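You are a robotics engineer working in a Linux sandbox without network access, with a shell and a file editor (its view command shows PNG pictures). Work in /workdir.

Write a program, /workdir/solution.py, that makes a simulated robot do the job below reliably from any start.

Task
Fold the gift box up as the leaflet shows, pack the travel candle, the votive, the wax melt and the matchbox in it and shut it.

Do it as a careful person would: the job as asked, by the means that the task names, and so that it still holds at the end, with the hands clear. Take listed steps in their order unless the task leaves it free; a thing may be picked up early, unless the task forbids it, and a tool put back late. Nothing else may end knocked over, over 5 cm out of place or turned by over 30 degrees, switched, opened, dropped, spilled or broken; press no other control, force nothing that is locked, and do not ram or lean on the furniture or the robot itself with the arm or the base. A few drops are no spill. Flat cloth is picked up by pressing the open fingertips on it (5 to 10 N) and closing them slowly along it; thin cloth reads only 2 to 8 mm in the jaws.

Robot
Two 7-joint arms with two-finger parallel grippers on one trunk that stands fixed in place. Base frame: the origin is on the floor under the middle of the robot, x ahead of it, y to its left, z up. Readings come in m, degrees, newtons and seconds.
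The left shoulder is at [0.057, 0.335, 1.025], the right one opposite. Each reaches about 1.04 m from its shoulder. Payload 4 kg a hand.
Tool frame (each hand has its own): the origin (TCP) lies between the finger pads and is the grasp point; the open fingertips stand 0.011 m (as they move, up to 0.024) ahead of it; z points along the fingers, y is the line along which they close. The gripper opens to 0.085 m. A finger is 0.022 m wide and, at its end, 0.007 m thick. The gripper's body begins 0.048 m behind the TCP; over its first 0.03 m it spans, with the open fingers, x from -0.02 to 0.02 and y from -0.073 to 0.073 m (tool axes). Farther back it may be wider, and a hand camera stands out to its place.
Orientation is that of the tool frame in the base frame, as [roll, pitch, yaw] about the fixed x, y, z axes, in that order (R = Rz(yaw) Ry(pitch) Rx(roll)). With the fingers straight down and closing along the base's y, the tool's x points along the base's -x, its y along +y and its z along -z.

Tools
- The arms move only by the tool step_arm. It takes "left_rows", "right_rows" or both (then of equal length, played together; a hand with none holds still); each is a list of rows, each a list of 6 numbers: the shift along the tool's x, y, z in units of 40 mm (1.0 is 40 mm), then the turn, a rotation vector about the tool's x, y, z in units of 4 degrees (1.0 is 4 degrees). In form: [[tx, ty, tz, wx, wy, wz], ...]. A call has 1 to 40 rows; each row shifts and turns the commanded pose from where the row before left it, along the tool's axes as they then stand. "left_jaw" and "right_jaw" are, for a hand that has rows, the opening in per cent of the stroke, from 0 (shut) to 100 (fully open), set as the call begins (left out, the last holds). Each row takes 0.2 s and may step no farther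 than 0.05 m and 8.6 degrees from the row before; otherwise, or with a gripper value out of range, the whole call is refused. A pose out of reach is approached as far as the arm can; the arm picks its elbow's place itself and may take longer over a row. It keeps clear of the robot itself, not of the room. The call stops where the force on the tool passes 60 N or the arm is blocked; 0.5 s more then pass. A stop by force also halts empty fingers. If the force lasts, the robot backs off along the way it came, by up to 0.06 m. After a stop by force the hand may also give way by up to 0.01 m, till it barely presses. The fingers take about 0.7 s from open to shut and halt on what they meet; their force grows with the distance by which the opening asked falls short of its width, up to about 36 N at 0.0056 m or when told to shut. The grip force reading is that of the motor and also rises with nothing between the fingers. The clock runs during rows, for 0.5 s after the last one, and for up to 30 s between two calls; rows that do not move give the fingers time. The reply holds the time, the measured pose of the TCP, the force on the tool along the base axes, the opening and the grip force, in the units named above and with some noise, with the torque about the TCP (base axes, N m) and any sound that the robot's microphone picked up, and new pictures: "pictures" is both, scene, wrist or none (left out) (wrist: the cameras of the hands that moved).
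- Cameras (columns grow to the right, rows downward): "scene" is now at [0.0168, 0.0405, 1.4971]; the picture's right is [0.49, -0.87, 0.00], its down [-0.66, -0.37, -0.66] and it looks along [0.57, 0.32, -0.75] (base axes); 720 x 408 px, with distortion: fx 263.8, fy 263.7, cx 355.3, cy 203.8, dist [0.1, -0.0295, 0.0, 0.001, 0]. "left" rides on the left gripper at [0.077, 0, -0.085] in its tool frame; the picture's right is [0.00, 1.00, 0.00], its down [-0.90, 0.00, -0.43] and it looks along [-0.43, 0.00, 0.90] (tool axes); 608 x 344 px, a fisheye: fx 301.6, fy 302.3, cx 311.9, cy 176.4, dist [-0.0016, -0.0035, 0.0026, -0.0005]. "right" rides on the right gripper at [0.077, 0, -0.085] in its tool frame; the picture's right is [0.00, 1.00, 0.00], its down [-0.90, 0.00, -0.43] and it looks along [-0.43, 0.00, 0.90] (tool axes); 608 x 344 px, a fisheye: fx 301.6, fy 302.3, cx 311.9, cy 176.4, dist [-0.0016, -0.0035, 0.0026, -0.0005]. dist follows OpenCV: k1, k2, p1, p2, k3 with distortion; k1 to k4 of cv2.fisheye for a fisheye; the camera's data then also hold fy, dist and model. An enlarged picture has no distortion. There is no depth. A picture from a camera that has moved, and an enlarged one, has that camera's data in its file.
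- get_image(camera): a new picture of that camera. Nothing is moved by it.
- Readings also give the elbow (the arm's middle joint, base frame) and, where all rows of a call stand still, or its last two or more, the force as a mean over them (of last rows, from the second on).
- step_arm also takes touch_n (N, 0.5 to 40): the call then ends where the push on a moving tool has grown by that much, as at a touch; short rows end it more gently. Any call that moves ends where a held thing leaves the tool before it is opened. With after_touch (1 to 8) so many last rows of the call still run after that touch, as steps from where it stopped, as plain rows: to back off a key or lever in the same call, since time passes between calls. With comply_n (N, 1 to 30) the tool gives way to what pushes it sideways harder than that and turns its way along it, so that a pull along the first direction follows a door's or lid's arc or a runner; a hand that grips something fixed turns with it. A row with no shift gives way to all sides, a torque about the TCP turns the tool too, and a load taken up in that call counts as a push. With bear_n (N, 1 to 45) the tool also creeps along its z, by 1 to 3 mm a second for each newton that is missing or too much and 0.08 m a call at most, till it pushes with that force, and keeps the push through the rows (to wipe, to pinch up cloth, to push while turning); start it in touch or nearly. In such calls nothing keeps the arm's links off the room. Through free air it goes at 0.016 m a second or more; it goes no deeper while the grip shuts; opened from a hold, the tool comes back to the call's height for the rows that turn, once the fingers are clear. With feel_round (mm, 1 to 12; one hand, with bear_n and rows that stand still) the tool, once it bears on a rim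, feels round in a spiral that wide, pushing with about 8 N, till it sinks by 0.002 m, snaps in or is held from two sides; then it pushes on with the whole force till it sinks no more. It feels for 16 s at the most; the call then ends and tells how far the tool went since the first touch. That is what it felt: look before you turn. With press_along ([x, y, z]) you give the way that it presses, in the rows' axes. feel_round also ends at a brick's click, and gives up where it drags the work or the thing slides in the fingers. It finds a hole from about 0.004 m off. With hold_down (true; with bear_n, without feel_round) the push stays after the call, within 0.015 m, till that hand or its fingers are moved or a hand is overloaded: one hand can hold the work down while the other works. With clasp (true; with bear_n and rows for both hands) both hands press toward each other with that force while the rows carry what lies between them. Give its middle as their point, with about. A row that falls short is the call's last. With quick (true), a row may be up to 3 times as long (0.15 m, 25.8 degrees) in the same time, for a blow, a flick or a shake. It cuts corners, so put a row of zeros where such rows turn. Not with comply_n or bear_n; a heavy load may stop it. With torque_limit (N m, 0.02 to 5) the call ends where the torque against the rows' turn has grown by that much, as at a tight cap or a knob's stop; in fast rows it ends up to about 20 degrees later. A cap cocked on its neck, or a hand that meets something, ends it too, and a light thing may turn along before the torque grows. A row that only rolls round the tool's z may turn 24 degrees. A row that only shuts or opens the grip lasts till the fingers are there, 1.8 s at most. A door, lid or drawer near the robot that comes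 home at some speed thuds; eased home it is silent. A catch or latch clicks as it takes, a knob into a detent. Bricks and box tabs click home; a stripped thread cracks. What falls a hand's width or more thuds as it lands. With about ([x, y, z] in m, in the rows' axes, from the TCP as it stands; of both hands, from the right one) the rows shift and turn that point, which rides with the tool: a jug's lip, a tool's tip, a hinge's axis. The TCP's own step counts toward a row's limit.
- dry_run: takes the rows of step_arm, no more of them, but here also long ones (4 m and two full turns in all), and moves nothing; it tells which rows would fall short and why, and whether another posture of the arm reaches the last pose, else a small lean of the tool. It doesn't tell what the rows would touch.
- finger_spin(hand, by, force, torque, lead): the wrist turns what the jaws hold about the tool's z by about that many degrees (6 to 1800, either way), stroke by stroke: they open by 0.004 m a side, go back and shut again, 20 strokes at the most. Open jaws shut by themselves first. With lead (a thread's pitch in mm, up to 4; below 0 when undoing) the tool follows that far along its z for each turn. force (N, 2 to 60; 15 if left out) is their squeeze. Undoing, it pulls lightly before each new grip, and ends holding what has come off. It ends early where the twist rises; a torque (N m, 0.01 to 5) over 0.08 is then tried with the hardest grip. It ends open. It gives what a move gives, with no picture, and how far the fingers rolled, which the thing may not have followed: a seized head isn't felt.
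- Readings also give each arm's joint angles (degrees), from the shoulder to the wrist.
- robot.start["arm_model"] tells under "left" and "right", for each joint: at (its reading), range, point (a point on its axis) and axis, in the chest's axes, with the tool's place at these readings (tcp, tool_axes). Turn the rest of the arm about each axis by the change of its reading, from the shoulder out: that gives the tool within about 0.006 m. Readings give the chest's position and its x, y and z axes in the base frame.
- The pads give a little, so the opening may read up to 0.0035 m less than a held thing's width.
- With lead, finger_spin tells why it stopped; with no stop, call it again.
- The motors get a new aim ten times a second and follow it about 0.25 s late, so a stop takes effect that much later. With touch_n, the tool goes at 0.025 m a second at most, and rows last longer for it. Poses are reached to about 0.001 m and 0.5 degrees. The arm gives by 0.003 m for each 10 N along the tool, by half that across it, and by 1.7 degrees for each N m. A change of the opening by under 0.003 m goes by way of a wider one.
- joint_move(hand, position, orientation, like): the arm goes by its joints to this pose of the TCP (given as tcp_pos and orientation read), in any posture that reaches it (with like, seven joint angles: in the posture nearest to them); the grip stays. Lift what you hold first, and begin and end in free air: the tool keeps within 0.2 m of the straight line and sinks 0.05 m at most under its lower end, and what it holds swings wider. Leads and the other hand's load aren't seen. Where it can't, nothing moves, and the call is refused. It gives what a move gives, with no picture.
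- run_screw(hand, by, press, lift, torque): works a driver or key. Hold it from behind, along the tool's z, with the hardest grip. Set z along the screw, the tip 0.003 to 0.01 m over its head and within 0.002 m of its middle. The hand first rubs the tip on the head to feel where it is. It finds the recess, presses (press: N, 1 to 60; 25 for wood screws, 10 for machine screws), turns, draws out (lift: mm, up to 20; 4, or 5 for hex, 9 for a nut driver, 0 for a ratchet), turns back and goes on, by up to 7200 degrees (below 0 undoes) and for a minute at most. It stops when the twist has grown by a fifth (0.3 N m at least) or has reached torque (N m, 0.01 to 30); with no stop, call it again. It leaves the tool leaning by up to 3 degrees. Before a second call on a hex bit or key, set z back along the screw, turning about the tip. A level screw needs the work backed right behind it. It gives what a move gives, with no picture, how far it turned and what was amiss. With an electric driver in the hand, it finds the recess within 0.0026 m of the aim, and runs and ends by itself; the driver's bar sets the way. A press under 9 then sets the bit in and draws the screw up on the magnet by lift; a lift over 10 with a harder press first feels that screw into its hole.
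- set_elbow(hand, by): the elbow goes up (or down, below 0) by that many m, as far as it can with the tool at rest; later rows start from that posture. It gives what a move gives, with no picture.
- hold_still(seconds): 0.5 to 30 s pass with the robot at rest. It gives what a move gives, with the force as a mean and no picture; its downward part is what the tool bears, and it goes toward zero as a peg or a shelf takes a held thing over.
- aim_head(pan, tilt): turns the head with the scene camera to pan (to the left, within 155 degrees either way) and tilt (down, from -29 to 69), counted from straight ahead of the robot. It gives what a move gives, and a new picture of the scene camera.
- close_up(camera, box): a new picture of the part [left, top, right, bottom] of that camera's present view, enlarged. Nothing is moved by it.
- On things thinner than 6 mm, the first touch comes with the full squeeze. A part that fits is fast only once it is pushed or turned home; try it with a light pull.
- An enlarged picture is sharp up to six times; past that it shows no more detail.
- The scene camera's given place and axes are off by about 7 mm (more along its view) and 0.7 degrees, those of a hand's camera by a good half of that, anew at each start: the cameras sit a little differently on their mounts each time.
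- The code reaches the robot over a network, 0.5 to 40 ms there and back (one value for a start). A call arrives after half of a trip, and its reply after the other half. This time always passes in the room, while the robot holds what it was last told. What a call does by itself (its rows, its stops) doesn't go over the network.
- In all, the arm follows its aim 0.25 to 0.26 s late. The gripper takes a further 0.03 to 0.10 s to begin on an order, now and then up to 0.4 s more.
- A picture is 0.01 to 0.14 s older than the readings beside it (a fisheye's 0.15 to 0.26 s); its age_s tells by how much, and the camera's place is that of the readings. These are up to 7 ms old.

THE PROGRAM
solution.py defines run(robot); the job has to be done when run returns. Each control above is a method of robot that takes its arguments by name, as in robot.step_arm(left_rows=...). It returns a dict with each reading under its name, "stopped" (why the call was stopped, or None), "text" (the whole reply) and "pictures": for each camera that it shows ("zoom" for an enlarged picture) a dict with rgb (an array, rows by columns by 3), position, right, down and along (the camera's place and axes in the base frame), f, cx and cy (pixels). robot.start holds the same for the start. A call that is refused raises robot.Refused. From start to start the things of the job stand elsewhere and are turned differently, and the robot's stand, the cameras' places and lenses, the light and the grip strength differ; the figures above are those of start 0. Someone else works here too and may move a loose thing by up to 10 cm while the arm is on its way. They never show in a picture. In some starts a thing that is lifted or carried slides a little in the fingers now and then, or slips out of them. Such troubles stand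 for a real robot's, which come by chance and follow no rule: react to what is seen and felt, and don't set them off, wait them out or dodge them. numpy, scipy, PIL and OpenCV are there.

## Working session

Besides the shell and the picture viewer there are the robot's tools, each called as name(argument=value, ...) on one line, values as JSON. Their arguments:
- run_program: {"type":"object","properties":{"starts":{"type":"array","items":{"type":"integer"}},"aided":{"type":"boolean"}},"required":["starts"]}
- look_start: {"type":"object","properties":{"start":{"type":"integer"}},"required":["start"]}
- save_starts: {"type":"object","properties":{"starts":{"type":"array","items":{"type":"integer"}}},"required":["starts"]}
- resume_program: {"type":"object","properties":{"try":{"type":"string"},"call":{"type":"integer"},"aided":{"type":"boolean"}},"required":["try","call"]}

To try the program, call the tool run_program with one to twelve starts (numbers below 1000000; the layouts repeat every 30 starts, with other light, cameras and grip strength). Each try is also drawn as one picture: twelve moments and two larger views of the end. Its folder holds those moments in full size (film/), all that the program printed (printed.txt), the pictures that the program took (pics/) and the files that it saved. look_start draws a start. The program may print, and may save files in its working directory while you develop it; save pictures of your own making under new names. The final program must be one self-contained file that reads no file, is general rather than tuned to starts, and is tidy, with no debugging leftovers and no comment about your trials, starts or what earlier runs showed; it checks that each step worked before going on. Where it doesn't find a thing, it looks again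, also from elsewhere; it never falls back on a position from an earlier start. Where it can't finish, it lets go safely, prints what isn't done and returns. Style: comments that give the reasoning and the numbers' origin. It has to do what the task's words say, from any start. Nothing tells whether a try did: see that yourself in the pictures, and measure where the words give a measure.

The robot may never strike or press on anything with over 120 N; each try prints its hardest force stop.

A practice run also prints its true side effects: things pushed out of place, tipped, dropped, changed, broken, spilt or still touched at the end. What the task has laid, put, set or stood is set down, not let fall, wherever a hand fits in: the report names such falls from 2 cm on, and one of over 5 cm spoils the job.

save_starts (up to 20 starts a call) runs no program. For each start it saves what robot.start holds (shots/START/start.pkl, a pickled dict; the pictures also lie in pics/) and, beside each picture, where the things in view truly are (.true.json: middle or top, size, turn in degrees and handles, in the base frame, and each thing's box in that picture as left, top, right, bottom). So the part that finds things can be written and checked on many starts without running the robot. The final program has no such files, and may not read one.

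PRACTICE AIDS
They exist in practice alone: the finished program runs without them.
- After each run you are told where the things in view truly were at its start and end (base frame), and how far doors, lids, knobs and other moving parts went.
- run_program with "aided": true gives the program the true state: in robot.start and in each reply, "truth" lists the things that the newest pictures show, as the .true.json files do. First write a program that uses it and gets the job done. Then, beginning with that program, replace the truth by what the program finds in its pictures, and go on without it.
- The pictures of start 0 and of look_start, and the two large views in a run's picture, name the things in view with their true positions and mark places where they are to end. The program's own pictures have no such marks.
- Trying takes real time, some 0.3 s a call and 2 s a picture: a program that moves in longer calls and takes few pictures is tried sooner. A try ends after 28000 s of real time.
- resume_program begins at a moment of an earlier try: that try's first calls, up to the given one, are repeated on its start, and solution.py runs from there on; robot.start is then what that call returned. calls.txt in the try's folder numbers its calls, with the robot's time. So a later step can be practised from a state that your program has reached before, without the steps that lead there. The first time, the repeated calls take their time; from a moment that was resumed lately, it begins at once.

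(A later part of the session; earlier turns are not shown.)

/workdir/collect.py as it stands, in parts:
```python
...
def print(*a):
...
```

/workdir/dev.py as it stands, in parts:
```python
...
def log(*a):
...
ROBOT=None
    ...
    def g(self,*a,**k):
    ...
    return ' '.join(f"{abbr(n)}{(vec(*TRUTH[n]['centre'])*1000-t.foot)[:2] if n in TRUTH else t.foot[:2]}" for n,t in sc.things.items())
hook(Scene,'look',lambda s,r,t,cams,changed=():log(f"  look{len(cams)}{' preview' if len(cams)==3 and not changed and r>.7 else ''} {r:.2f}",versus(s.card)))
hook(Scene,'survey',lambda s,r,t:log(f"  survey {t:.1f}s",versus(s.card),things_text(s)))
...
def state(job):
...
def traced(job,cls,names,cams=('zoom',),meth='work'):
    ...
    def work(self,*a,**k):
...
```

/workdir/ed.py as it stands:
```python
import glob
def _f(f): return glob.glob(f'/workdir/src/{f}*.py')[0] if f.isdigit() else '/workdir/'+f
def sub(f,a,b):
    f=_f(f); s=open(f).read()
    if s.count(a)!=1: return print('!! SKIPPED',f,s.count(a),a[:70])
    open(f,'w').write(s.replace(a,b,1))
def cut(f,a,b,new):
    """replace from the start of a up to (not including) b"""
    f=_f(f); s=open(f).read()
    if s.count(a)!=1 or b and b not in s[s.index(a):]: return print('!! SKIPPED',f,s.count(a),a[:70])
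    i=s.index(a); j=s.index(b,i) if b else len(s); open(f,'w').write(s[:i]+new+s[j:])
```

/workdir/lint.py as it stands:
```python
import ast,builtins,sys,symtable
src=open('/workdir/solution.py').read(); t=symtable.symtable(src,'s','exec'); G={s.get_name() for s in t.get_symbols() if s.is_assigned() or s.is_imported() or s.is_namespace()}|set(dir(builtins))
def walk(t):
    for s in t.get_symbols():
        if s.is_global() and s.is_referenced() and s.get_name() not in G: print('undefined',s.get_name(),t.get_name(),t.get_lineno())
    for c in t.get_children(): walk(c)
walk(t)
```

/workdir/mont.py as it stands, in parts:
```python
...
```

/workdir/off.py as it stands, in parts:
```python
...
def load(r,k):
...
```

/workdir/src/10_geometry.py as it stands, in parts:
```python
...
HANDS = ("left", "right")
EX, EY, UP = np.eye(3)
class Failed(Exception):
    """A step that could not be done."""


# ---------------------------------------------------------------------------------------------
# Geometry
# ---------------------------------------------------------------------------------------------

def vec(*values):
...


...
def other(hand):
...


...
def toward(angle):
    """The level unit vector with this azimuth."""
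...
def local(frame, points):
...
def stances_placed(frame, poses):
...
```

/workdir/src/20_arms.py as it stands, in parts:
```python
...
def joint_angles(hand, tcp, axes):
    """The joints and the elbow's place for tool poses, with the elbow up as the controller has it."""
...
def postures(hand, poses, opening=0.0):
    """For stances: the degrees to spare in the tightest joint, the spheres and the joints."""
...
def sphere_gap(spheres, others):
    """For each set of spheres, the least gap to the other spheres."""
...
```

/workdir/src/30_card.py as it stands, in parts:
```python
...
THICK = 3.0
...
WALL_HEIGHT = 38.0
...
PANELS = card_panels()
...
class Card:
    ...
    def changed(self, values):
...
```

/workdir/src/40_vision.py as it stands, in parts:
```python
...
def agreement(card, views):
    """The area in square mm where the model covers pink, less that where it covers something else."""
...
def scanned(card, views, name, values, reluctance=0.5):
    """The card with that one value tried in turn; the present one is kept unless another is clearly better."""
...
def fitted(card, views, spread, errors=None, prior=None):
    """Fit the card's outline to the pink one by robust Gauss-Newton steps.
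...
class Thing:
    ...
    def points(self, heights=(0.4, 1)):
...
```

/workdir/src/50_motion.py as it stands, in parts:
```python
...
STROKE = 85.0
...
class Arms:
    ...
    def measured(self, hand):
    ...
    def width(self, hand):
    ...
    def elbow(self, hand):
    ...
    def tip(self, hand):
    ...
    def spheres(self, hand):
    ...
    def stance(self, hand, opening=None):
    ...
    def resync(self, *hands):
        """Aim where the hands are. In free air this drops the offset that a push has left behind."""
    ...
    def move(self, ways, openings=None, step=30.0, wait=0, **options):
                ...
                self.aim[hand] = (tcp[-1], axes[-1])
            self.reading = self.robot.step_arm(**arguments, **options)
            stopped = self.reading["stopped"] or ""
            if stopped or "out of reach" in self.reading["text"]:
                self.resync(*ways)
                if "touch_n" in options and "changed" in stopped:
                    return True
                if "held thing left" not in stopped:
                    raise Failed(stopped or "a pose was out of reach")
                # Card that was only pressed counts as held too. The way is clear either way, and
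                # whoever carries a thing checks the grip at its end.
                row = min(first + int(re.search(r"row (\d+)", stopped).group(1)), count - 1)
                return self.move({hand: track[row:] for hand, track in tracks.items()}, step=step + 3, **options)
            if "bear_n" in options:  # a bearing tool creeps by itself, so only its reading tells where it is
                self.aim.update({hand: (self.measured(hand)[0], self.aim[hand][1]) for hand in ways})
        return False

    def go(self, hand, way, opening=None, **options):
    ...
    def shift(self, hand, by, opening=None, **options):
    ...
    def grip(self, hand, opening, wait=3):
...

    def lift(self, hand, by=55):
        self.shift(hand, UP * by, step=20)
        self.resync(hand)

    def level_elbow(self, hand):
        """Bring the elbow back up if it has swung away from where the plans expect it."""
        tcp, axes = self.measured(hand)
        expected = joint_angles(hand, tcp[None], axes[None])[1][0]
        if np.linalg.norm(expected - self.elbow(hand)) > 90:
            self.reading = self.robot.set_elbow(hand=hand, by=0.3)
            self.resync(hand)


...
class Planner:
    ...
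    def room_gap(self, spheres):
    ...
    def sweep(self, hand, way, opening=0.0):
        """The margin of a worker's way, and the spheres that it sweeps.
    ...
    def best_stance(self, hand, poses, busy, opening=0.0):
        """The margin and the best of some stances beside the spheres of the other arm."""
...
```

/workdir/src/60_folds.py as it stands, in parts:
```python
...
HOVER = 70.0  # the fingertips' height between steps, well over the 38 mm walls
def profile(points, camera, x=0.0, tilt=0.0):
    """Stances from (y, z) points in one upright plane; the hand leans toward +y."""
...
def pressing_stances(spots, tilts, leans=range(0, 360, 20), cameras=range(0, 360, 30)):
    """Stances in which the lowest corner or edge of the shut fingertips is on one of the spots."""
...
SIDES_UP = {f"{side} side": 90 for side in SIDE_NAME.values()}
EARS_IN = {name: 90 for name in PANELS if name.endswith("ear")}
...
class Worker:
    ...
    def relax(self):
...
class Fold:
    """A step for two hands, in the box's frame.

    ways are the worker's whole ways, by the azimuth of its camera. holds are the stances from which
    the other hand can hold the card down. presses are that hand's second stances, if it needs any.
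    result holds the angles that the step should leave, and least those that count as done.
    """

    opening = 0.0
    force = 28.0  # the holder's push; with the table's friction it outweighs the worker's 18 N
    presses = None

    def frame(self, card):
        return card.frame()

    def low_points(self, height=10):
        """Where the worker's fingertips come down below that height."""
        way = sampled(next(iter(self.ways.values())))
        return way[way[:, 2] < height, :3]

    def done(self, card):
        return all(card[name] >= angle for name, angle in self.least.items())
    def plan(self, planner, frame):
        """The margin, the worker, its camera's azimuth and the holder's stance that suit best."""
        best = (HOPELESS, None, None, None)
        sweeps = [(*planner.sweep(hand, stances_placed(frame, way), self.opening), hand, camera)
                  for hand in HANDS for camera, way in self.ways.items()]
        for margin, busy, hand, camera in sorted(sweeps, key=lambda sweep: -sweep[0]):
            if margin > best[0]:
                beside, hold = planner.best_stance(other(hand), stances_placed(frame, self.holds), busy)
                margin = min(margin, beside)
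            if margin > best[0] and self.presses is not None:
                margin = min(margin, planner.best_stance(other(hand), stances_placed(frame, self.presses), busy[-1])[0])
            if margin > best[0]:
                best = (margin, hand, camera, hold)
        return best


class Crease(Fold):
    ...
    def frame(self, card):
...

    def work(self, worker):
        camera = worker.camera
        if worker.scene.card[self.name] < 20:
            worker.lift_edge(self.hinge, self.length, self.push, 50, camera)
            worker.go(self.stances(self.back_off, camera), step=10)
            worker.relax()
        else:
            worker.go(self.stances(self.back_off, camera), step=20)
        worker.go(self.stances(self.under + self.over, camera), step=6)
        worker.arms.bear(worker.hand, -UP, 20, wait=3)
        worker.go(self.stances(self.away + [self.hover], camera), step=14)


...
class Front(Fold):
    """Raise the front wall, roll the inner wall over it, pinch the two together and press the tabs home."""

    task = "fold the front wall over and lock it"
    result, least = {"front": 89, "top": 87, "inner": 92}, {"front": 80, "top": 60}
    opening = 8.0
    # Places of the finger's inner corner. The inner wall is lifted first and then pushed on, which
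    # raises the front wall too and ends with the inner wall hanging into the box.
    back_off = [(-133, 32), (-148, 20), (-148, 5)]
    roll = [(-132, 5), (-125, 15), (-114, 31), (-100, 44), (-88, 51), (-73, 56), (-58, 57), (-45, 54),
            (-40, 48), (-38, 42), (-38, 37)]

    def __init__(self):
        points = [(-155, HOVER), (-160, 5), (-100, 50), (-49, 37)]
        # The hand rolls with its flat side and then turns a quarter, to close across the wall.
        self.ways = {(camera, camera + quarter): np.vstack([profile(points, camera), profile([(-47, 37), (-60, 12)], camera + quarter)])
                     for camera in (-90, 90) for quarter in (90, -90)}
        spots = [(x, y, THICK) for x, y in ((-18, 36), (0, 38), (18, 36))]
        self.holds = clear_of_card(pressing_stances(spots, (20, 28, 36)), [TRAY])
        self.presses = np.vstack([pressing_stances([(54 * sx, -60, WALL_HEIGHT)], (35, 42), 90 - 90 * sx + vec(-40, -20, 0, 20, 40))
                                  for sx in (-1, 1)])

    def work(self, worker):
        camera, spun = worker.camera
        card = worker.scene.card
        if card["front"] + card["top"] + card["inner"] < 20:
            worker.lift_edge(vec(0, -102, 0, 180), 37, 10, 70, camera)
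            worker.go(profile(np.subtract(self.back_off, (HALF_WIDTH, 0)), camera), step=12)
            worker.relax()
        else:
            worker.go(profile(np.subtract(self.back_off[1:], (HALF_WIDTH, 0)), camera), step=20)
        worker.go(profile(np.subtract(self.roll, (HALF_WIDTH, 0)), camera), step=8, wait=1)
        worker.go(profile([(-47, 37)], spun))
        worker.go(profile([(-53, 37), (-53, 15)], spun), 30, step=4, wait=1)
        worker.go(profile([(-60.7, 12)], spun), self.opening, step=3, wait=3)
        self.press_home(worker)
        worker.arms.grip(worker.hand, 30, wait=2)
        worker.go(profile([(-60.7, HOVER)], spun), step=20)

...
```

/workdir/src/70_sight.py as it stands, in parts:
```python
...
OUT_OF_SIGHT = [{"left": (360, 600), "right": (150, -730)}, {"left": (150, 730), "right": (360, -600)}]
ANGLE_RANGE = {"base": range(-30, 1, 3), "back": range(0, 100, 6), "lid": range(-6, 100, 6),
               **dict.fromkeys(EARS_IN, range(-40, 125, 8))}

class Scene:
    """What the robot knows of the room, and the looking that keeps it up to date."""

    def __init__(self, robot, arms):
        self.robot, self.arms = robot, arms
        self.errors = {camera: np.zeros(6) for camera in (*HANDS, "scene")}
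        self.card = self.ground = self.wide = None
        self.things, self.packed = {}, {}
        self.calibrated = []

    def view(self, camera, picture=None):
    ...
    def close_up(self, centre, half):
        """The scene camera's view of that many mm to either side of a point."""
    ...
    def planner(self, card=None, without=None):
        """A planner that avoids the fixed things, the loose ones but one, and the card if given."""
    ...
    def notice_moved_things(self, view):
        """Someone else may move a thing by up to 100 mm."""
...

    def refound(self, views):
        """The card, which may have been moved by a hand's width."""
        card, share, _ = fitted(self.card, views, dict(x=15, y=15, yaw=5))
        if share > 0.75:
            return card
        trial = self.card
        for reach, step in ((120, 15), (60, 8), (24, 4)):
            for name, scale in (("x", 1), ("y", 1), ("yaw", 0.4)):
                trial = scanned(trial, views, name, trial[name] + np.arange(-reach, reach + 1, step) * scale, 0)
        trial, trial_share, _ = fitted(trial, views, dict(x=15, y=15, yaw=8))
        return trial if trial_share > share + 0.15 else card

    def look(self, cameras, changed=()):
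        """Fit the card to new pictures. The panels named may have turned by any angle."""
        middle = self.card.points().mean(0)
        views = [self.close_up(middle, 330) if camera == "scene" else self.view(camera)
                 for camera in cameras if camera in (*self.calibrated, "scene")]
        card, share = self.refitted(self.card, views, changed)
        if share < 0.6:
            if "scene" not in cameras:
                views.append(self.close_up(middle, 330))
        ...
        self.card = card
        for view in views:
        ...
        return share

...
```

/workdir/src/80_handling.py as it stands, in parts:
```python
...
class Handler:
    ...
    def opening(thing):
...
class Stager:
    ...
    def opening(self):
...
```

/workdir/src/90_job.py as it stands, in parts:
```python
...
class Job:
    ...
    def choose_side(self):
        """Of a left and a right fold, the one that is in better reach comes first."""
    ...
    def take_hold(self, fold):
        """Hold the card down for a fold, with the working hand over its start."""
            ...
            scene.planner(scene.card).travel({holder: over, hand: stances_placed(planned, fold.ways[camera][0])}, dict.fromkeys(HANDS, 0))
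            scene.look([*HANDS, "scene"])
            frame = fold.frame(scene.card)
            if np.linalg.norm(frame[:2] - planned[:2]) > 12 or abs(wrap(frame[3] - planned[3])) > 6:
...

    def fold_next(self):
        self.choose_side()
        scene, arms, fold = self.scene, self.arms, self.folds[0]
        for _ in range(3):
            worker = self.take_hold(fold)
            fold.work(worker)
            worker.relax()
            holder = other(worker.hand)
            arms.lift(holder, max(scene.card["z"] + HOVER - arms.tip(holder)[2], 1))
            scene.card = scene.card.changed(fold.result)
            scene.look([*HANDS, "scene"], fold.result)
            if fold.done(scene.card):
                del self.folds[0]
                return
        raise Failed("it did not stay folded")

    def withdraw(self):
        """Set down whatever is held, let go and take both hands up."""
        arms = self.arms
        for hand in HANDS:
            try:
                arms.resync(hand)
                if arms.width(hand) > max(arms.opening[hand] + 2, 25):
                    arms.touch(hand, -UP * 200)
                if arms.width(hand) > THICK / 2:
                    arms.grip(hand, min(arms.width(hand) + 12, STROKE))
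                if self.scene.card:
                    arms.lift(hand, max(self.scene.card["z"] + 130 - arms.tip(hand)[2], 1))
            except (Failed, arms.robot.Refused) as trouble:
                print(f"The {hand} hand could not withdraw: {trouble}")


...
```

```bash
cd /workdir; ./L 60; python3 mont.py 60 zoom 4 400 155 300
```

```text
/workdir/runs/050_start60
[153 292s] hold 1.1s worker right cam (-90, 0 margin 14 holder [6.4 30 7.3] [-22.7 27.8 -0.6] [-2.9 2.5 21.5]
[156 294s] lift_edge:1013 L[6.5 28 6.9]F[1 2 28] R[-0.4 -156 6.6]F[1 1 1] w0,0 base=0 front=0 top=-0 inner=-0 LS=77 RS=77 LFE=82 RFE=80 box [-0.3 2.1] -0.3
[159 295s] lift_edge:1014 L[6.5 28 6.9]F[1 2 28] R[-0.4 -156.6 -0.4]F[0 -1 0] w0,0 base=0 front=0 top=-0 inner=-0 LS=77 RS=77 LFE=82 RFE=80 box [-0.3 2.1] -0.3
[162 297s] lift_edge:1015 L[6.5 28 6.9]F[-0 1 28] R[1.5 -151.3 -0.5]F[0 -0 3] w0,0 base=0 front=0 top=-0 inner=-0 LS=77 RS=77 LFE=82 RFE=80 box [-0.3 2.1] -0.3
[165 300s] lift_edge:1016 L[6.5 28 6.9]F[0 2 27] R[0.3 -149.5 -0.2]F[-0 -8 3] w0,0 base=0 front=0 top=-0 inner=-0 LS=77 RS=77 LFE=82 RFE=80 box [-0.3 2.1] -0.3
[168 303s] lift_edge:1018 L[6.7 27.3 6.8]F[-0 3 27] R[0.3 -118.2 34.1]F[0 -2 1] w0,0 base=0 front=8 top=61 inner=13 LS=77 RS=77 LFE=82 RFE=80 box [-0.6 3.5] -0.3
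[171 305s] work:1184 L[6.7 27.2 6.8]F[-0 2 28] R[2.8 -152.5 3.5]F[0 1 -0] w0,0 base=0 front=1 top=28 inner=2 LS=77 RS=77 LFE=82 RFE=80 box [-0.6 3.5] -0.3
[174 310s] work:1188 L[6.8 27.1 6.8]F[-0 2 28] R[0.2 -50.9 42.2]F[-2 -1 8] w0,0 base=0 front=82 top=53 inner=44 LS=76 RS=76 LFE=87 RFE=91 box [-0.6 3.5] -0.3
[177 313s] work:1189 L[6.8 27.1 6.8]F[0 2 27] R[2.2 -47.4 42]F[2 1 6] w0,0 base=0 front=80 top=56 inner=44 LS=77 RS=77 LFE=86 RFE=88 box [-0.6 3.5] -0.3
[180 316s] work:1190 L[6.8 27 6.8]F[2 3 27] R[1.8 -52.2 24.5]F[-3 3 14] w0,33 base=0 front=88 top=36 inner=96 LS=79 RS=79 LFE=89 RFE=89 box [-0.6 3.5] -0.3
[183 318s] work:1191 L[6.8 26.9 6.9]F[0 2 26] R[1.9 -56.9 24.3]F[-5 6 19] w0,20 base=0 front=88 top=35 inner=107 LS=81 RS=81 LFE=89 RFE=89 box [-0.6 3.5] -0.3
[186 320s] press_home:1199 L[3.8 33.6 50.3]F[1 -0 0] R[0.7 -56.7 22.7]F[-3 4 16] w0,19 base=0 front=89 top=38 inner=110 LS=82 RS=82 LFE=89 RFE=89 box [-0.3 2.1] 0.7
[189 326s] travel:917 L[-44.4 -58.7 66.8]F[0 0 0] R[1.3 -59.9 16.7]F[1 -0 7] w0,10 base=0 front=91 top=57 inner=120 LS=86 RS=86 LFE=90 RFE=90 box [-0.7 1.2] 0.7
[193 331s] press_home:1203 L[-44 -61.9 46.2]F[0 -0 1] R[1.5 -60.5 16.3]F[0 1 0] w0,10 base=0 front=91 top=59 inner=119 LS=86 RS=86 LFE=90 RFE=90 box [-1.1 2.6] 0.7
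[196 333s] press_home:1205 L[-45.1 -65.6 40.4]F[-0 -3 10] R[0.8 -60.7 16.2]F[0 1 -0] w0,9 base=0 front=91 top=59 inner=119 LS=87 RS=87 LFE=90 RFE=90 box [-0.3 2.1] 0.7
[199 335s] press_home:1205 L[-43.7 -67.6 39.9]F[-1 -1 23] R[1.6 -60.9 16.2]F[1 1 -1] w0,9 base=-1 front=91 top=60 inner=119 LS=87 RS=87 LFE=90 RFE=90 box [-0.3 2.1] -0.3
[202 338s] press_home:1205 L[-45.7 -70.2 36.7]F[-2 -2 36] R[0.6 -61.1 16.3]F[2 -1 -1] w0,9 base=-2 front=91 top=60 inner=119 LS=87 RS=87 LFE=90 RFE=90 box [-0.3 2.1] 0.7
[205 339s] press_home:1206 L[-43 -60.5 47.6]F[0 0 0] R[1.8 -61.6 16.2]F[-1 -1 0] w0,9 base=0 front=91 top=60 inner=119 LS=87 RS=87 LFE=90 RFE=90 box [-0.3 2.1] -0.3
[208 340s] work:1193 L[-44.5 -61 48.2]F[0 -1 2] R[1.1 -60.3 17.9]F[0 1 1] w0,30 base=0 front=88 top=50 inner=100 LS=84 RS=84 LFE=90 RFE=89 box [0.6 1.6] -0.3
[211 342s] work:1194 L[-42 -82.5 47]F[-0 -0 1] R[3 -76.2 75]F[-1 -0 -0] w0,30 base=0 front=52 top=33 inner=70 LS=77 RS=77 LFE=83 RFE=80 box [9.4 17.3] -8.3
/workdir/runs/050_start60 21
```

View /workdir/pics/m.png

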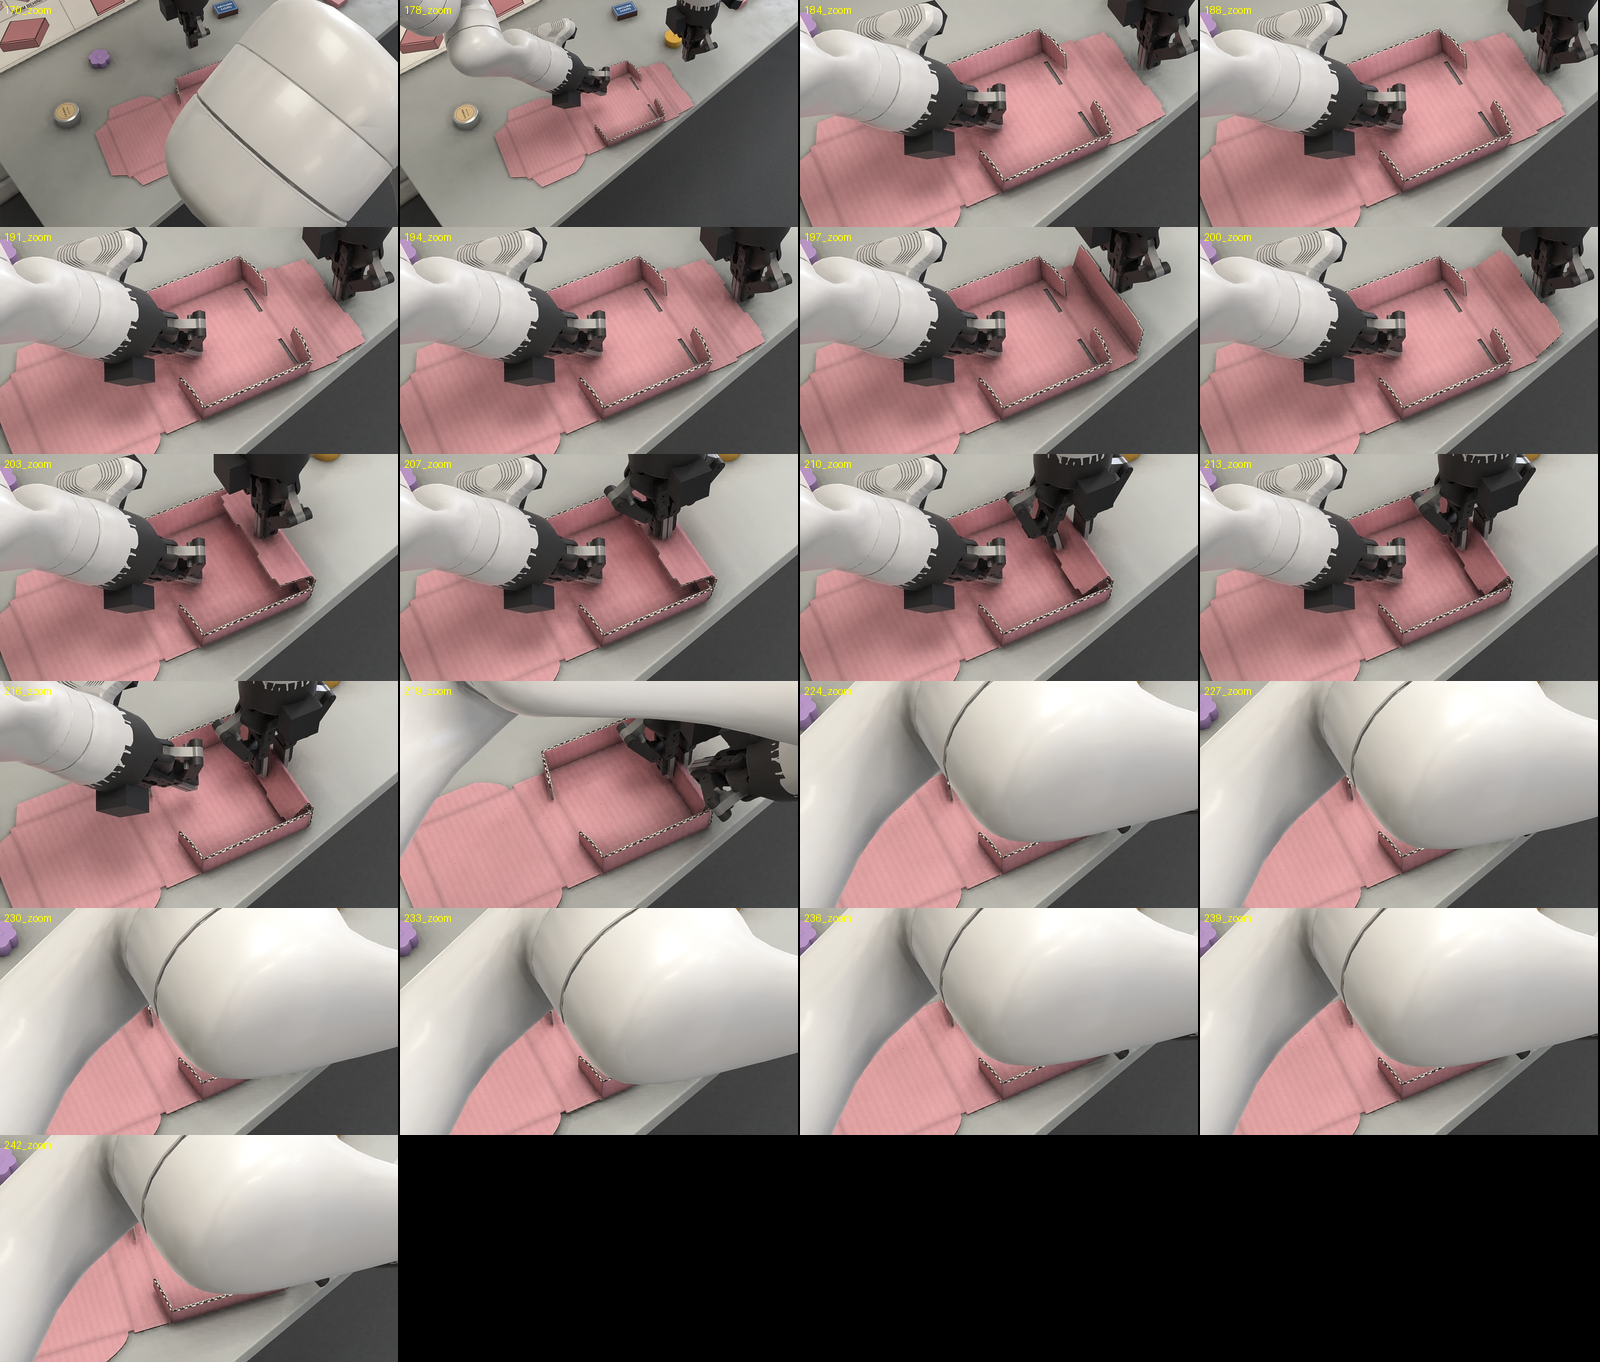

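```bash
cd /workdir && cat > /tmp/a.py <<'E'
exec(open('/workdir/off.py').read())
job=load('049_start62',99); sc=job.scene; arms=job.arms; F=sc.card.frame()
S={}
for h in HANDS:
    tcp,axes=arms.measured(h); j,e=joint_angles(h,tcp[None],axes[None]); S[h]=arms.spheres(h)
    print(h,local(F,arms.tip(h)),arms.stance(h)[3:],'elbow',arms.elbow(h),e[0],arms.reading[h+'_joint angles'],j[0])
a,b=S['left'],S['right']; D=cdist(a[:,:3],b[:,:3]); G=D-a[:,3:]-b[:,3]
for k in np.argsort(G.ravel())[:6]: i,j=divmod(k,len(b)); print(i,j,round(G[i,j]),round(D[i,j]))
# axis distances
def axis(h):
    tcp,axes=arms.measured(h); s=np.arange(0,310,10.); return s,tcp-np.outer(s,axes[:,2])
(s,A),(_,B)=axis('left'),axis('right'); D=cdist(A,B); print('axis gap by depth',D.min(1)[::3],D.min(0)[::3])
print(arms.reading['text'][-600:])
E
python3 /tmp/a.py; grep -h "meet the other" runs/*/log.txt | cut -c1-160 | head
```

```text
left [-22.6   3.4   8.8] [31.7 18.5 29.7] elbow [ 428.5  224.8 1195.6] [ 437.1  258.9 1196.1] [16.5, 66.3, 13.5, 59.2, -33.9, 88.2, -26.0] [-11.4  66.   -0.   58.9 -23.6  84.7 -32.6]
right [ 32.7 -43.3  39.1] [ -0.    0.2 120. ] elbow [ 335.9 -128.  1268.9] [ 275.4  -80.8 1282.4] [37.0, 54.9, -25.4, 70.5, 24.1, 59.9, 54.9] [-49.7  52.3  -0.   70.3   0.2  57.5  70.2]
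24 20 -8 116
25 20 6 134
23 20 9 130
15 6 31 81
15 8 32 82
25 21 34 162
axis gap by depth [ 90.9  99.9 115.4 131.9 148.8 165.9 183.1 200.5 217.9 235.4 253. ] [ 90.9 105.7 122.1 138.7 155.7 172.8 190.1 207.5 224.9 242.5 260. ]
tation: [-179.9, 0.2, 120.0]
right_wrist_force: [-0.2, -0.6, 0.0]
right_moment: [0.0, -0.04, 0.0]
right_gripper_width: 0.0
right_gripper_force: 27.2
right_joint angles: [37.0, 54.9, -25.4, 70.5, 24.1, 59.9, 54.9]
right_elbow: [0.3359, -0.128, 1.2689]
right hand out of reach, approached as far as the arm can: row 3 (row 3: the arm would meet the other arm; short by 0.013 m and 0.0 degrees)
right joints allow a turn about the tool's z of: [0.0, -60.0]
chest position: [-0.0003, -0.0, 1.0246]
chest axes: [[1.0, 0.0, 0.0005], [0.0, 1.0, 0.0001], [-0.0005, -0.0001, 1.0]]
head pan, tilt: [12.6, 52.9]
[144 265s]     right hand out of reach, approached as far as the arm can: row 3 (row 3: the arm would meet the other arm; short by 0.013 m and 0.0 degrees)
[146 270s]     right hand out of reach, approached as far as the arm can: row 5 (row 5: the arm would meet the other arm; short by 0.009 m and 0.0 degrees)
```

```bash
cd /workdir && cat > /tmp/e.py <<'E'
exec(open('/workdir/ed.py').read())
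sub('50','''    def lift(self, hand, by=55):
        self.shift(hand, UP * by, step=20)
        self.resync(hand)
''','''    def lift(self, hand, by=55):
        """Go up by that much. After a push the first part of the way only unloads the arm, so it may take two goes."""
        height = self.tip(hand)[2] + by
        for _ in range(2):
            if self.tip(hand)[2] < height - 6:
                self.shift(hand, UP * (height - self.tip(hand)[2]), step=20)
                self.resync(hand)
''')
sub('50','''    def level_elbow(self, hand):''','''    def level_elbow(self, hand, tolerance=90):''')
sub('50','''self.elbow(hand)) > 90:''','''self.elbow(hand)) > tolerance:''')
sub('60','''        self.presses = np.vstack([pressing_stances([(54 * sx, -60, WALL_HEIGHT)], (35, 42), 90 - 90 * sx + vec(-40, -20, 0, 20, 40))
                                  for sx in (-1, 1)])''','''        # The presser lays its 22 mm edge across the wall's ridge; a corner would slide off it.
        self.presses = np.vstack([pressing_stances([(54 * sx, -57, WALL_HEIGHT)], (35, 42), [lean], (lean - 90, lean + 90))
                                  for sx in (-1, 1) for lean in 90 - 90 * sx + vec(-30, -15, 0, 15, 30)])''')
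sub('60','''    result, least = {"front": 89, "top": 87, "inner": 92}, {"front": 80, "top": 60}''','''    result, least = {"front": 89, "top": 87, "inner": 92, **dict.fromkeys(SIDES_UP, 88)}, {"front": 75}
    sprung = {"front": 52, "top": 35, "inner": 68}''')
sub('60','''    presses = None

''','''    presses = None
    sprung = {}

''')
sub('60','''    result holds the angles that the step should leave, and least those that count as done.''','''    result holds the angles that the step should leave, sprung those that a failure leaves, and least
    those that count as done.''')
cut('70','    def look(self, cameras',None,'''    def look(self, cameras, fold=None):
        """Fit the card to new pictures. If a fold has just been tried, its panels may stand at any angle."""
        middle = self.card.points().mean(0)
        views = [self.close_up(middle, 330) if camera == "scene" else self.view(camera)
                 for camera in cameras if camera in (*self.calibrated, "scene")]
        card, share = self.refitted(self.card, views, fold)
        if share < 0.6:
            if "scene" not in cameras:
                views.append(self.close_up(middle, 330))
            card, share = max((card, share), self.refitted(self.refound(views, card), views, fold), key=lambda fit: fit[1])
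        self.card = card
        for view in views:
            if view.camera == "scene":
                self.notice_moved_things(view)
        return share

    @staticmethod
    def refitted(card, views, fold):
        # Panels that stand free can give by a few degrees; flat ones lie on the table.
        spread = dict(x=6, y=6, yaw=3, **{name: 3 for name in PANELS if abs(card[name]) > 2})
        if fold:
            spread.update(dict.fromkeys(fold.result, 5))
            outcomes = [fitted(card.changed(angles), views, spread)[0] for angles in (fold.result, fold.sprung)]
            card = max(outcomes, key=lambda outcome: agreement(outcome, views))
            for name in fold.least:
                card = scanned(card, views, name, range(-40 * (name in EARS_IN), 125, 8), 5)
        return fitted(card, views, spread)[:2]
''')
cut('70','ANGLE_RANGE =','\n\nclass Scene','')
cut('70','    def refound(self, views):','        for reach, step','''    def refound(self, views, trial=None):
        """The card, which may have been moved by a hand's width."""
        trial = trial or self.card
        card, share, _ = fitted(trial, views, dict(x=15, y=15, yaw=5))
        if share > 0.75:
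            return card
''')
cut('90','    def fold_next(self):','    def withdraw','''    def fold_next(self):
        self.choose_side()
        scene, arms, fold = self.scene, self.arms, self.folds[0]
        trouble = "the card did not stay folded"
        for _ in range(4):
            worker = self.take_hold(fold)
            try:
                fold.work(worker)
                worker.relax()
                holder = other(worker.hand)
                arms.lift(holder, scene.card["z"] + HOVER - arms.tip(holder)[2])
            except Blocked as stop:
                trouble = stop
                self.withdraw()
                fold.caution += 20
            scene.look([*HANDS, "scene"], fold)
            if fold.done(scene.card):
                del self.folds[0]
                return
        raise Failed(trouble)

''')
sub('90','''            scene.look([*HANDS, "scene"])
            frame''','''            for each in HANDS:
                arms.level_elbow(each, 25)
            scene.look([*HANDS, "scene"])
            frame''')
sub('90','''        for hand in HANDS:
            try:''','''        for hand in HANDS * 2:  # one arm may have to wait until the other is out of its way
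            try:''')
sub('90','''                if arms.width(hand) > THICK / 2:
                    arms.grip(hand, min(arms.width(hand) + 12, STROKE))
                if self.scene.card:
                    arms.lift(hand, max(self.scene.card["z"] + 130 - arms.tip(hand)[2], 1))
''','''                if arms.width(hand) > THICK / 2 and (arms.width(hand) > arms.opening[hand] + 1 or arms.opening[hand] < 12):
                    arms.grip(hand, min(arms.width(hand) + 14, STROKE))
                if self.scene.card:
                    arms.lift(hand, self.scene.card["z"] + 130 - arms.tip(hand)[2])
''')
sub('10','''    """A step that could not be done."""
''','''    """A step that could not be done."""


class Blocked(Failed):
    """A move that the robot stopped, or could not finish."""
''')
sub('50','raise Failed(stopped or "a pose was out of reach")','raise Blocked(stopped or "a pose was out of reach")')
sub('60','''    sprung = {}

''','''    sprung = {}
    caution = 0.0  # more room between the arms, once one of them has been stopped

''')
sub('60','''            if margin > best[0]:
                beside, hold =''','''            if margin > best[0]:
                busy = busy + (0, 0, 0, self.caution)
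                beside, hold =''')
sub('60','''                margin = min(margin, beside)''','''                margin = min(margin, beside + self.caution / 2)''')
sub('dev.py','lambda s,r,t,cams,changed=()','lambda s,r,t,cams,changed=None')
E
python3 /tmp/e.py
cat > x2.py <<'E'
def EXPERIMENT(job):
    traced(job,Front,['base','front','top','inner','left side','right side','left front ear','right front ear'],('zoom','left'),'press_home')
    for k in range(4): job.fold_next(); open(f'ck_{k+7:02d}_{ROBOT.n}.bin','wb').write(state(job)); log('STEP',k+7)
E
./B from=049_start60:6 exp=x2.py; python3 lint.py
```

```text
049_start60 call 142
```

resume_program(try="049_start60", call=142, aided=true)

```text
start 60: the program ran to its end; ended at 269 s after 0 calls; force stops 0; side effects: none; picture: runs/051_start60/film.png
truly, at the start (base frame, m): gift box middle [0.604, 0.075, 0.741], turned -58.0 degrees; travel candle middle [0.481, 0.241, 0.753], turned 29.0 degrees; gift box inside top [0.606, 0.075, 0.743], turned -58.0 degrees; votive middle [0.729, -0.093, 0.754], turned 173.0 degrees; wax melt middle [0.65, 0.29, 0.749], turned 33.0 degrees; matchbox middle [0.821, 0.021, 0.748], turned 115.0 degrees; gift box right front ear middle [0.582, -0.044, 0.741], turned to 0.0 degrees (shut 90.0, open 0.0); gift box inner wall middle [0.5, 0.009, 0.741], turned to 0.0 degrees (shut 90.0, open 0.0); gift box wall top middle [0.517, 0.02, 0.741], turned to 0.0 degrees (shut 90.0, open 0.0); gift box front wall middle [0.535, 0.031, 0.741], turned to -0.0 degrees (shut 90.0, open 0.0); gift box left back ear middle [0.626, 0.193, 0.741], turned to 0.0 degrees (shut 90.0, open 0.0); gift box right side middle [0.651, -0.001, 0.741], turned to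 0.0 degrees (shut 90.0, open 0.0); gift box left side middle [0.557, 0.15, 0.741], turned to 0.0 degrees (shut 90.0, open 0.0); leaflet middle [0.802, 0.427, 0.873], turned -47.0 degrees; gift box left lid wing middle [0.698, 0.227, 0.741], turned to 0.0 degrees (shut 90.0, open 0.0); gift box left front ear middle [0.488, 0.106, 0.741], turned to 0.0 degrees (shut 90.0, open 0.0)
truly, at the end (base frame, m): gift box middle [0.542, 0.024, 0.741], turned 29.0 degrees; travel candle middle [0.499, 0.321, 0.753], turned 30.0 degrees; gift box inside top [0.541, 0.025, 0.743], turned 29.0 degrees; votive middle [0.729, -0.093, 0.754], turned 173.0 degrees; wax melt middle [0.65, 0.29, 0.749], turned 33.0 degrees; matchbox middle [0.821, 0.021, 0.748], turned 115.0 degrees; gift box left side middle [0.476, -0.013, 0.759], turned to 77.1 degrees (shut 90.0, open 0.0); gift box left front ear middle [0.526, -0.058, 0.763], turned to 82.5 degrees (shut 90.0, open 0.0); gift box left back ear middle [0.462, 0.052, 0.763], turned to 82.1 degrees (shut 90.0, open 0.0); gift box right side middle [0.608, 0.061, 0.759], turned to 76.9 degrees (shut 90.0, open 0.0); gift box right back ear middle [0.559, 0.108, 0.763], turned to 77.5 degrees (shut 90.0, open 0.0); gift box front wall middle [0.582, -0.047, 0.742], turned to 0.1 degrees (shut 90.0, open 0.0); gift box right front ear middle [0.622, -0.005, 0.763], turned to 79.8 degrees (shut 90.0, open 0.0); gift box back wall middle [0.502, 0.095, 0.742], turned to 0.0 degrees (shut 90.0, open 0.0); gift box wall top middle [0.593, -0.066, 0.742], turned to -0.0 degrees (shut 90.0, open 0.0); gift box inner wall middle [0.603, -0.084, 0.742], turned to -0.0 degrees (shut 90.0, open 0.0)
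truly, parts that move: gift box right front ear turns from 90 (shut) to 0 (open) degrees: 0 at the start, 0 to 79.8 on the way, 79.8 at the end; gift box inner wall turns from 90 (shut) to 0 (open) degrees: 0 at the start, 0 to 0 on the way, -0 at the end; gift box wall top turns from 90 (shut) to 0 (open) degrees: 0 at the start, 0 to 0 on the way, -0 at the end; gift box front wall turns from 90 (shut) to 0 (open) degrees: -0 at the start, -0 to 0.1 on the way, 0.1 at the end; gift box left back ear turns from 90 (shut) to 0 (open) degrees: 0 at the start, 0 to 82.1 on the way, 82.1 at the end; gift box right side turns from 90 (shut) to 0 (open) degrees: 0 at the start, 0 to 76.9 on the way, 76.9 at the end; gift box left side turns from 90 (shut) to 0 (open) degrees: 0 at the start, 0 to 77.1 on the way, 77.1 at the end; gift box left lid wing turns from 90 (shut) to 0 (open) degrees: 0 at the start, 0 to 0 on the way, 0 at the end
```

```bash
cd /workdir; ./L 60
```

```text
/workdir/runs/051_start60
[142 269s] FAILED Failed('found no place where both arms can work on the box' working_place:1771 < stage:1816 < take_hold:1870 < fold_next:1896 < EXPERIMENT:2052 < run:2018
```

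```bash
cd /workdir && cat > /tmp/a.py <<'E'
exec(open('/workdir/off.py').read())
for r in ('049_start60','049_start66'):
  job=load(r,6); sc=job.scene; arms=job.arms; fold=job.folds[0]; F=sc.card.frame(); P=sc.planner(); print(fold.task,F)
  for hand in HANDS:
    for cam,way in fold.ways.items():
        m,busy=P.sweep(hand,stances_placed(F,way),8)
        if m<0: continue
        poses=stances_placed(F,fold.presses); spare,sph,j=postures(other(hand),poses)
        print(hand,cam,m,P.best_stance(other(hand),stances_placed(F,fold.holds),busy)[0]); g=sphere_gap(sph,busy[-1]); print('spare',spare.round(),'\ngap',g.round(),'\nroom',P.room_gap(sph).round())
print(fold.presses[:20])
E
python3 /tmp/a.py
```

```text
fold the front wall over and lock it [543.2  23.3 739.6  29.1]
right (-90, 0) 16.0 16.0
spare [  9.  18.  13.  18.   8.  21.  25.  29.  10.  19.  38.  41.  14.  19.  45.  41.  19.  21.  32.  26. -20. -20. -20. -20. -20. -20. -20. -20. -20. -20. -20. -20.   2. -20.   2. -20.  26.  23.  10.
  12.] 
gap [-17.  -5. -17.  -5. -16.  -5. -16.  -5. -16.  -5. -16.  -5. -16.  -5. -16.  -5. -17.  -7. -17.  -7. -32. -38. -32. -38. -36. -43. -36. -43. -36. -43. -36. -43. -33. -38. -33. -38. -29. -33. -29.
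 -33.] 
room [60. 56. 60. 56. 60. 56. 60. 56. 60. 56. 60. 56. 60. 56. 60. 56. 60. 56. 60. 56. 60. 56. 60. 56. 60. 56. 60. 56. 60. 56. 60. 56. 60. 40. 60. 40. 60. 48. 60. 48.]
right (90, 0) 16.0 8.833488244866516
spare [  9.  18.  13.  18.   8.  21.  25.  29.  10.  19.  38.  41.  14.  19.  45.  41.  19.  21.  32.  26. -20. -20. -20. -20. -20. -20. -20. -20. -20. -20. -20. -20.   2. -20.   2. -20.  26.  23.  10.
  12.] 
gap [-17.  -5. -17.  -5. -16.  -5. -16.  -5. -16.  -5. -16.  -5. -16.  -5. -16.  -5. -17.  -7. -17.  -7. -32. -38. -32. -38. -36. -43. -36. -43. -36. -43. -36. -43. -33. -38. -33. -38. -29. -33. -29.
 -33.] 
room [60. 56. 60. 56. 60. 56. 60. 56. 60. 56. 60. 56. 60. 56. 60. 56. 60. 56. 60. 56. 60. 56. 60. 56. 60. 56. 60. 56. 60. 56. 60. 56. 60. 40. 60. 40. 60. 48. 60. 48.]
fold the front wall over and lock it [542.6  21.2 739.7  29.7]
right (-90, 0) 15.615760228152489 16.0
spare [  8.  18.  14.  18.   8.  21.  26.  29.  10.  18.  38.  42.  14.  19.  44.  40.  19.  21.  31.  24. -20. -20. -20. -20. -20. -20. -20. -20. -20. -20. -20. -20.   3. -20.   3. -20.  27.  24.   9.
  12.] 
gap [-17.  -5. -17.  -5. -16.  -5. -16.  -5. -16.  -5. -16.  -5. -16.  -5. -16.  -5. -17.  -7. -17.  -7. -32. -38. -32. -38. -36. -43. -36. -43. -36. -43. -36. -43. -33. -38. -33. -38. -29. -33. -29.
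 -33.] 
room [60. 56. 60. 56. 60. 56. 60. 56. 60. 56. 60. 56. 60. 56. 60. 56. 60. 56. 60. 56. 60. 56. 60. 56. 60. 56. 60. 56. 59. 26. 59. 26. 49.  9. 49.  9. 60. 26. 60. 26.]
right (90, 0) 15.615760228152489 8.833488244866494
spare [  8.  18.  14.  18.   8.  21.  26.  29.  10.  18.  38.  42.  14.  19.  44.  40.  19.  21.  31.  24. -20. -20. -20. -20. -20. -20. -20. -20. -20. -20. -20. -20.   3. -20.   3. -20.  27.  24.   9.
  12.] 
gap [-17.  -5. -17.  -5. -16.  -5. -16.  -5. -16.  -5. -16.  -5. -16.  -5. -16.  -5. -17.  -7. -17.  -7. -32. -38. -32. -38. -36. -43. -36. -43. -36. -43. -36. -43. -33. -38. -33. -38. -29. -33. -29.
 -33.] 
room [60. 56. 60. 56. 60. 56. 60. 56. 60. 56. 60. 56. 60. 56. 60. 56. 60. 56. 60. 56. 60. 56. 60. 56. 60. 56. 60. 56. 59. 26. 59. 26. 49.  9. 49.  9. 60. 26. 60. 26.]
[[-49.  -59.9  42.  -30.3  17.5  60. ]
 [-49.5 -59.6  42.7 -36.4  21.   60. ]
 [-49.  -59.9  42.  -30.3  17.5 240. ]
 [-49.5 -59.6  42.7 -36.4  21.  240. ]
 [-48.5 -58.5  42.  -33.8   9.1  75. ]
 [-49.  -58.3  42.7 -40.6  10.9  75. ]
 [-48.5 -58.5  42.  -33.8   9.1 255. ]
 [-49.  -58.3  42.7 -40.6  10.9 255. ]
 [-48.3 -57.   42.  -35.    0.   90. ]
 [-48.8 -57.   42.7 -42.    0.   90. ]
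 [-48.3 -57.   42.  -35.    0.  270. ]
 [-48.8 -57.   42.7 -42.    0.  270. ]
 [-48.5 -55.5  42.  -33.8  -9.1 105. ]
 [-49.  -55.7  42.7 -40.6 -10.9 105. ]
 [-48.5 -55.5  42.  -33.8  -9.1 285. ]
 [-49.  -55.7  42.7 -40.6 -10.9 285. ]
 [-49.  -54.1  42.  -30.3 -17.5 120. ]
 [-49.5 -54.4  42.7 -36.4 -21.  120. ]
 [-49.  -54.1  42.  -30.3 -17.5 300. ]
 [-49.5 -54.4  42.7 -36.4 -21.  300. ]]
```

```bash
cd /workdir && cat > /tmp/e.py <<'E'
exec(open('/workdir/ed.py').read())
sub('60','''        self.ways = {(camera, camera + quarter): np.vstack([profile(points, camera), profile([(-47, 37), (-60, 12)], camera + quarter)])
''','''        self.ways = {(camera, camera + quarter): np.vstack([profile(points, camera), self.spun([(-47, 37), (-60, 12)], camera + quarter)])
''')
sub('60','''    def work(self, worker):
        camera, spun = worker.camera''','''    @staticmethod
    def spun(points, camera):
        """Stances for the pinch. They lie off the middle, toward the camera, to leave room for the presser."""
        return profile(points, camera, 28 * toward(camera)[0])

    def work(self, worker):
        camera, spun = worker.camera''')
sub('60','worker.go(profile([(-47, 37)], spun))','worker.go(self.spun([(-47, 37)], spun))')
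sub('60','worker.go(profile([(-53, 37), (-53, 15)], spun)','worker.go(self.spun([(-53, 37), (-53, 15)], spun)')
sub('60','worker.go(profile([(-60.7, 12)], spun)','worker.go(self.spun([(-60.7, 12)], spun)')
sub('60','worker.go(profile([(-60.7, HOVER)], spun)','worker.go(self.spun([(-60.7, HOVER)], spun)')
sub('60','(35, 42), [lean]','(30, 36, 42), [lean]')
E
python3 /tmp/e.py; ./B from=049_start60:6 exp=x2.py; python3 lint.py
```

```text
049_start60 call 142
```

resume_program(try="049_start60", call=142, aided=true)

```text
start 60: the program ran to its end; ended at 454 s after 142 calls; force stops 0; side effects: none; picture: runs/052_start60/film.png
truly, at the start (base frame, m): gift box middle [0.604, 0.075, 0.741], turned -58.0 degrees; travel candle middle [0.481, 0.241, 0.753], turned 29.0 degrees; gift box inside top [0.606, 0.075, 0.743], turned -58.0 degrees; votive middle [0.729, -0.093, 0.754], turned 173.0 degrees; wax melt middle [0.65, 0.29, 0.749], turned 33.0 degrees; matchbox middle [0.821, 0.021, 0.748], turned 115.0 degrees; gift box right front ear middle [0.582, -0.044, 0.741], turned to 0.0 degrees (shut 90.0, open 0.0); gift box inner wall middle [0.5, 0.009, 0.741], turned to 0.0 degrees (shut 90.0, open 0.0); gift box wall top middle [0.517, 0.02, 0.741], turned to 0.0 degrees (shut 90.0, open 0.0); gift box front wall middle [0.535, 0.031, 0.741], turned to -0.0 degrees (shut 90.0, open 0.0); gift box left back ear middle [0.626, 0.193, 0.741], turned to 0.0 degrees (shut 90.0, open 0.0); gift box right side middle [0.651, -0.001, 0.741], turned to 0.0 degrees (shut 90.0, open 0.0); gift box left side middle [0.557, 0.15, 0.741], turned to 0.0 degrees (shut 90.0, open 0.0); leaflet middle [0.802, 0.427, 0.873], turned -47.0 degrees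; gift box left lid wing middle [0.698, 0.227, 0.741], turned to 0.0 degrees (shut 90.0, open 0.0); gift box left front ear middle [0.488, 0.106, 0.741], turned to 0.0 degrees (shut 90.0, open 0.0)
truly, at the end (base frame, m): gift box middle [0.537, 0.014, 0.742], turned 28.0 degrees; travel candle middle [0.499, 0.321, 0.753], turned 30.0 degrees; gift box inside top [0.537, 0.016, 0.743], turned 28.0 degrees; votive middle [0.729, -0.093, 0.754], turned 173.0 degrees; wax melt middle [0.65, 0.29, 0.749], turned 33.0 degrees; matchbox middle [0.821, 0.021, 0.748], turned 115.0 degrees; gift box wall top middle [0.567, -0.039, 0.777], turned to 86.8 degrees (shut 90.0, open 0.0); gift box inner wall middle [0.565, -0.036, 0.76], turned to 92.0 degrees (shut 90.0, open 0.0); gift box front wall middle [0.568, -0.042, 0.759], turned to 89.1 degrees (shut 90.0, open 0.0); gift box right front ear middle [0.611, -0.015, 0.759], turned to 89.4 degrees (shut 90.0, open 0.0); gift box left side middle [0.474, -0.02, 0.759], turned to 88.5 degrees (shut 90.0, open 0.0); gift box right side middle [0.601, 0.049, 0.759], turned to 88.5 degrees (shut 90.0, open 0.0); gift box left back ear middle [0.462, 0.046, 0.759], turned to 82.0 degrees (shut 90.0, open 0.0); gift box right back ear middle [0.552, 0.097, 0.759], turned to 77.4 degrees (shut 90.0, open 0.0); gift box back wall middle [0.499, 0.086, 0.741], turned to -0.0 degrees (shut 90.0, open 0.0); gift box lid middle [0.466, 0.147, 0.77], turned to 29.0 degrees (shut 90.0, open 0.0)
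truly, parts that move: gift box right front ear turns from 90 (shut) to 0 (open) degrees: 0 at the start, 0 to 93.9 on the way, 89.4 at the end; gift box inner wall turns from 90 (shut) to 0 (open) degrees: 0 at the start, 0 to 120.6 on the way, 92 at the end; gift box wall top turns from 90 (shut) to 0 (open) degrees: 0 at the start, 0 to 89.1 on the way, 86.8 at the end; gift box front wall turns from 90 (shut) to 0 (open) degrees: -0 at the start, -0.1 to 90.7 on the way, 89.1 at the end; gift box left back ear turns from 90 (shut) to 0 (open) degrees: 0 at the start, 0 to 82.1 on the way, 82 at the end; gift box right side turns from 90 (shut) to 0 (open) degrees: 0 at the start, 0 to 88.7 on the way, 88.5 at the end; gift box left side turns from 90 (shut) to 0 (open) degrees: 0 at the start, 0 to 88.7 on the way, 88.5 at the end; gift box left lid wing turns from 90 (shut) to 0 (open) degrees: 0 at the start, 0 to 0 on the way, 0 at the end
```

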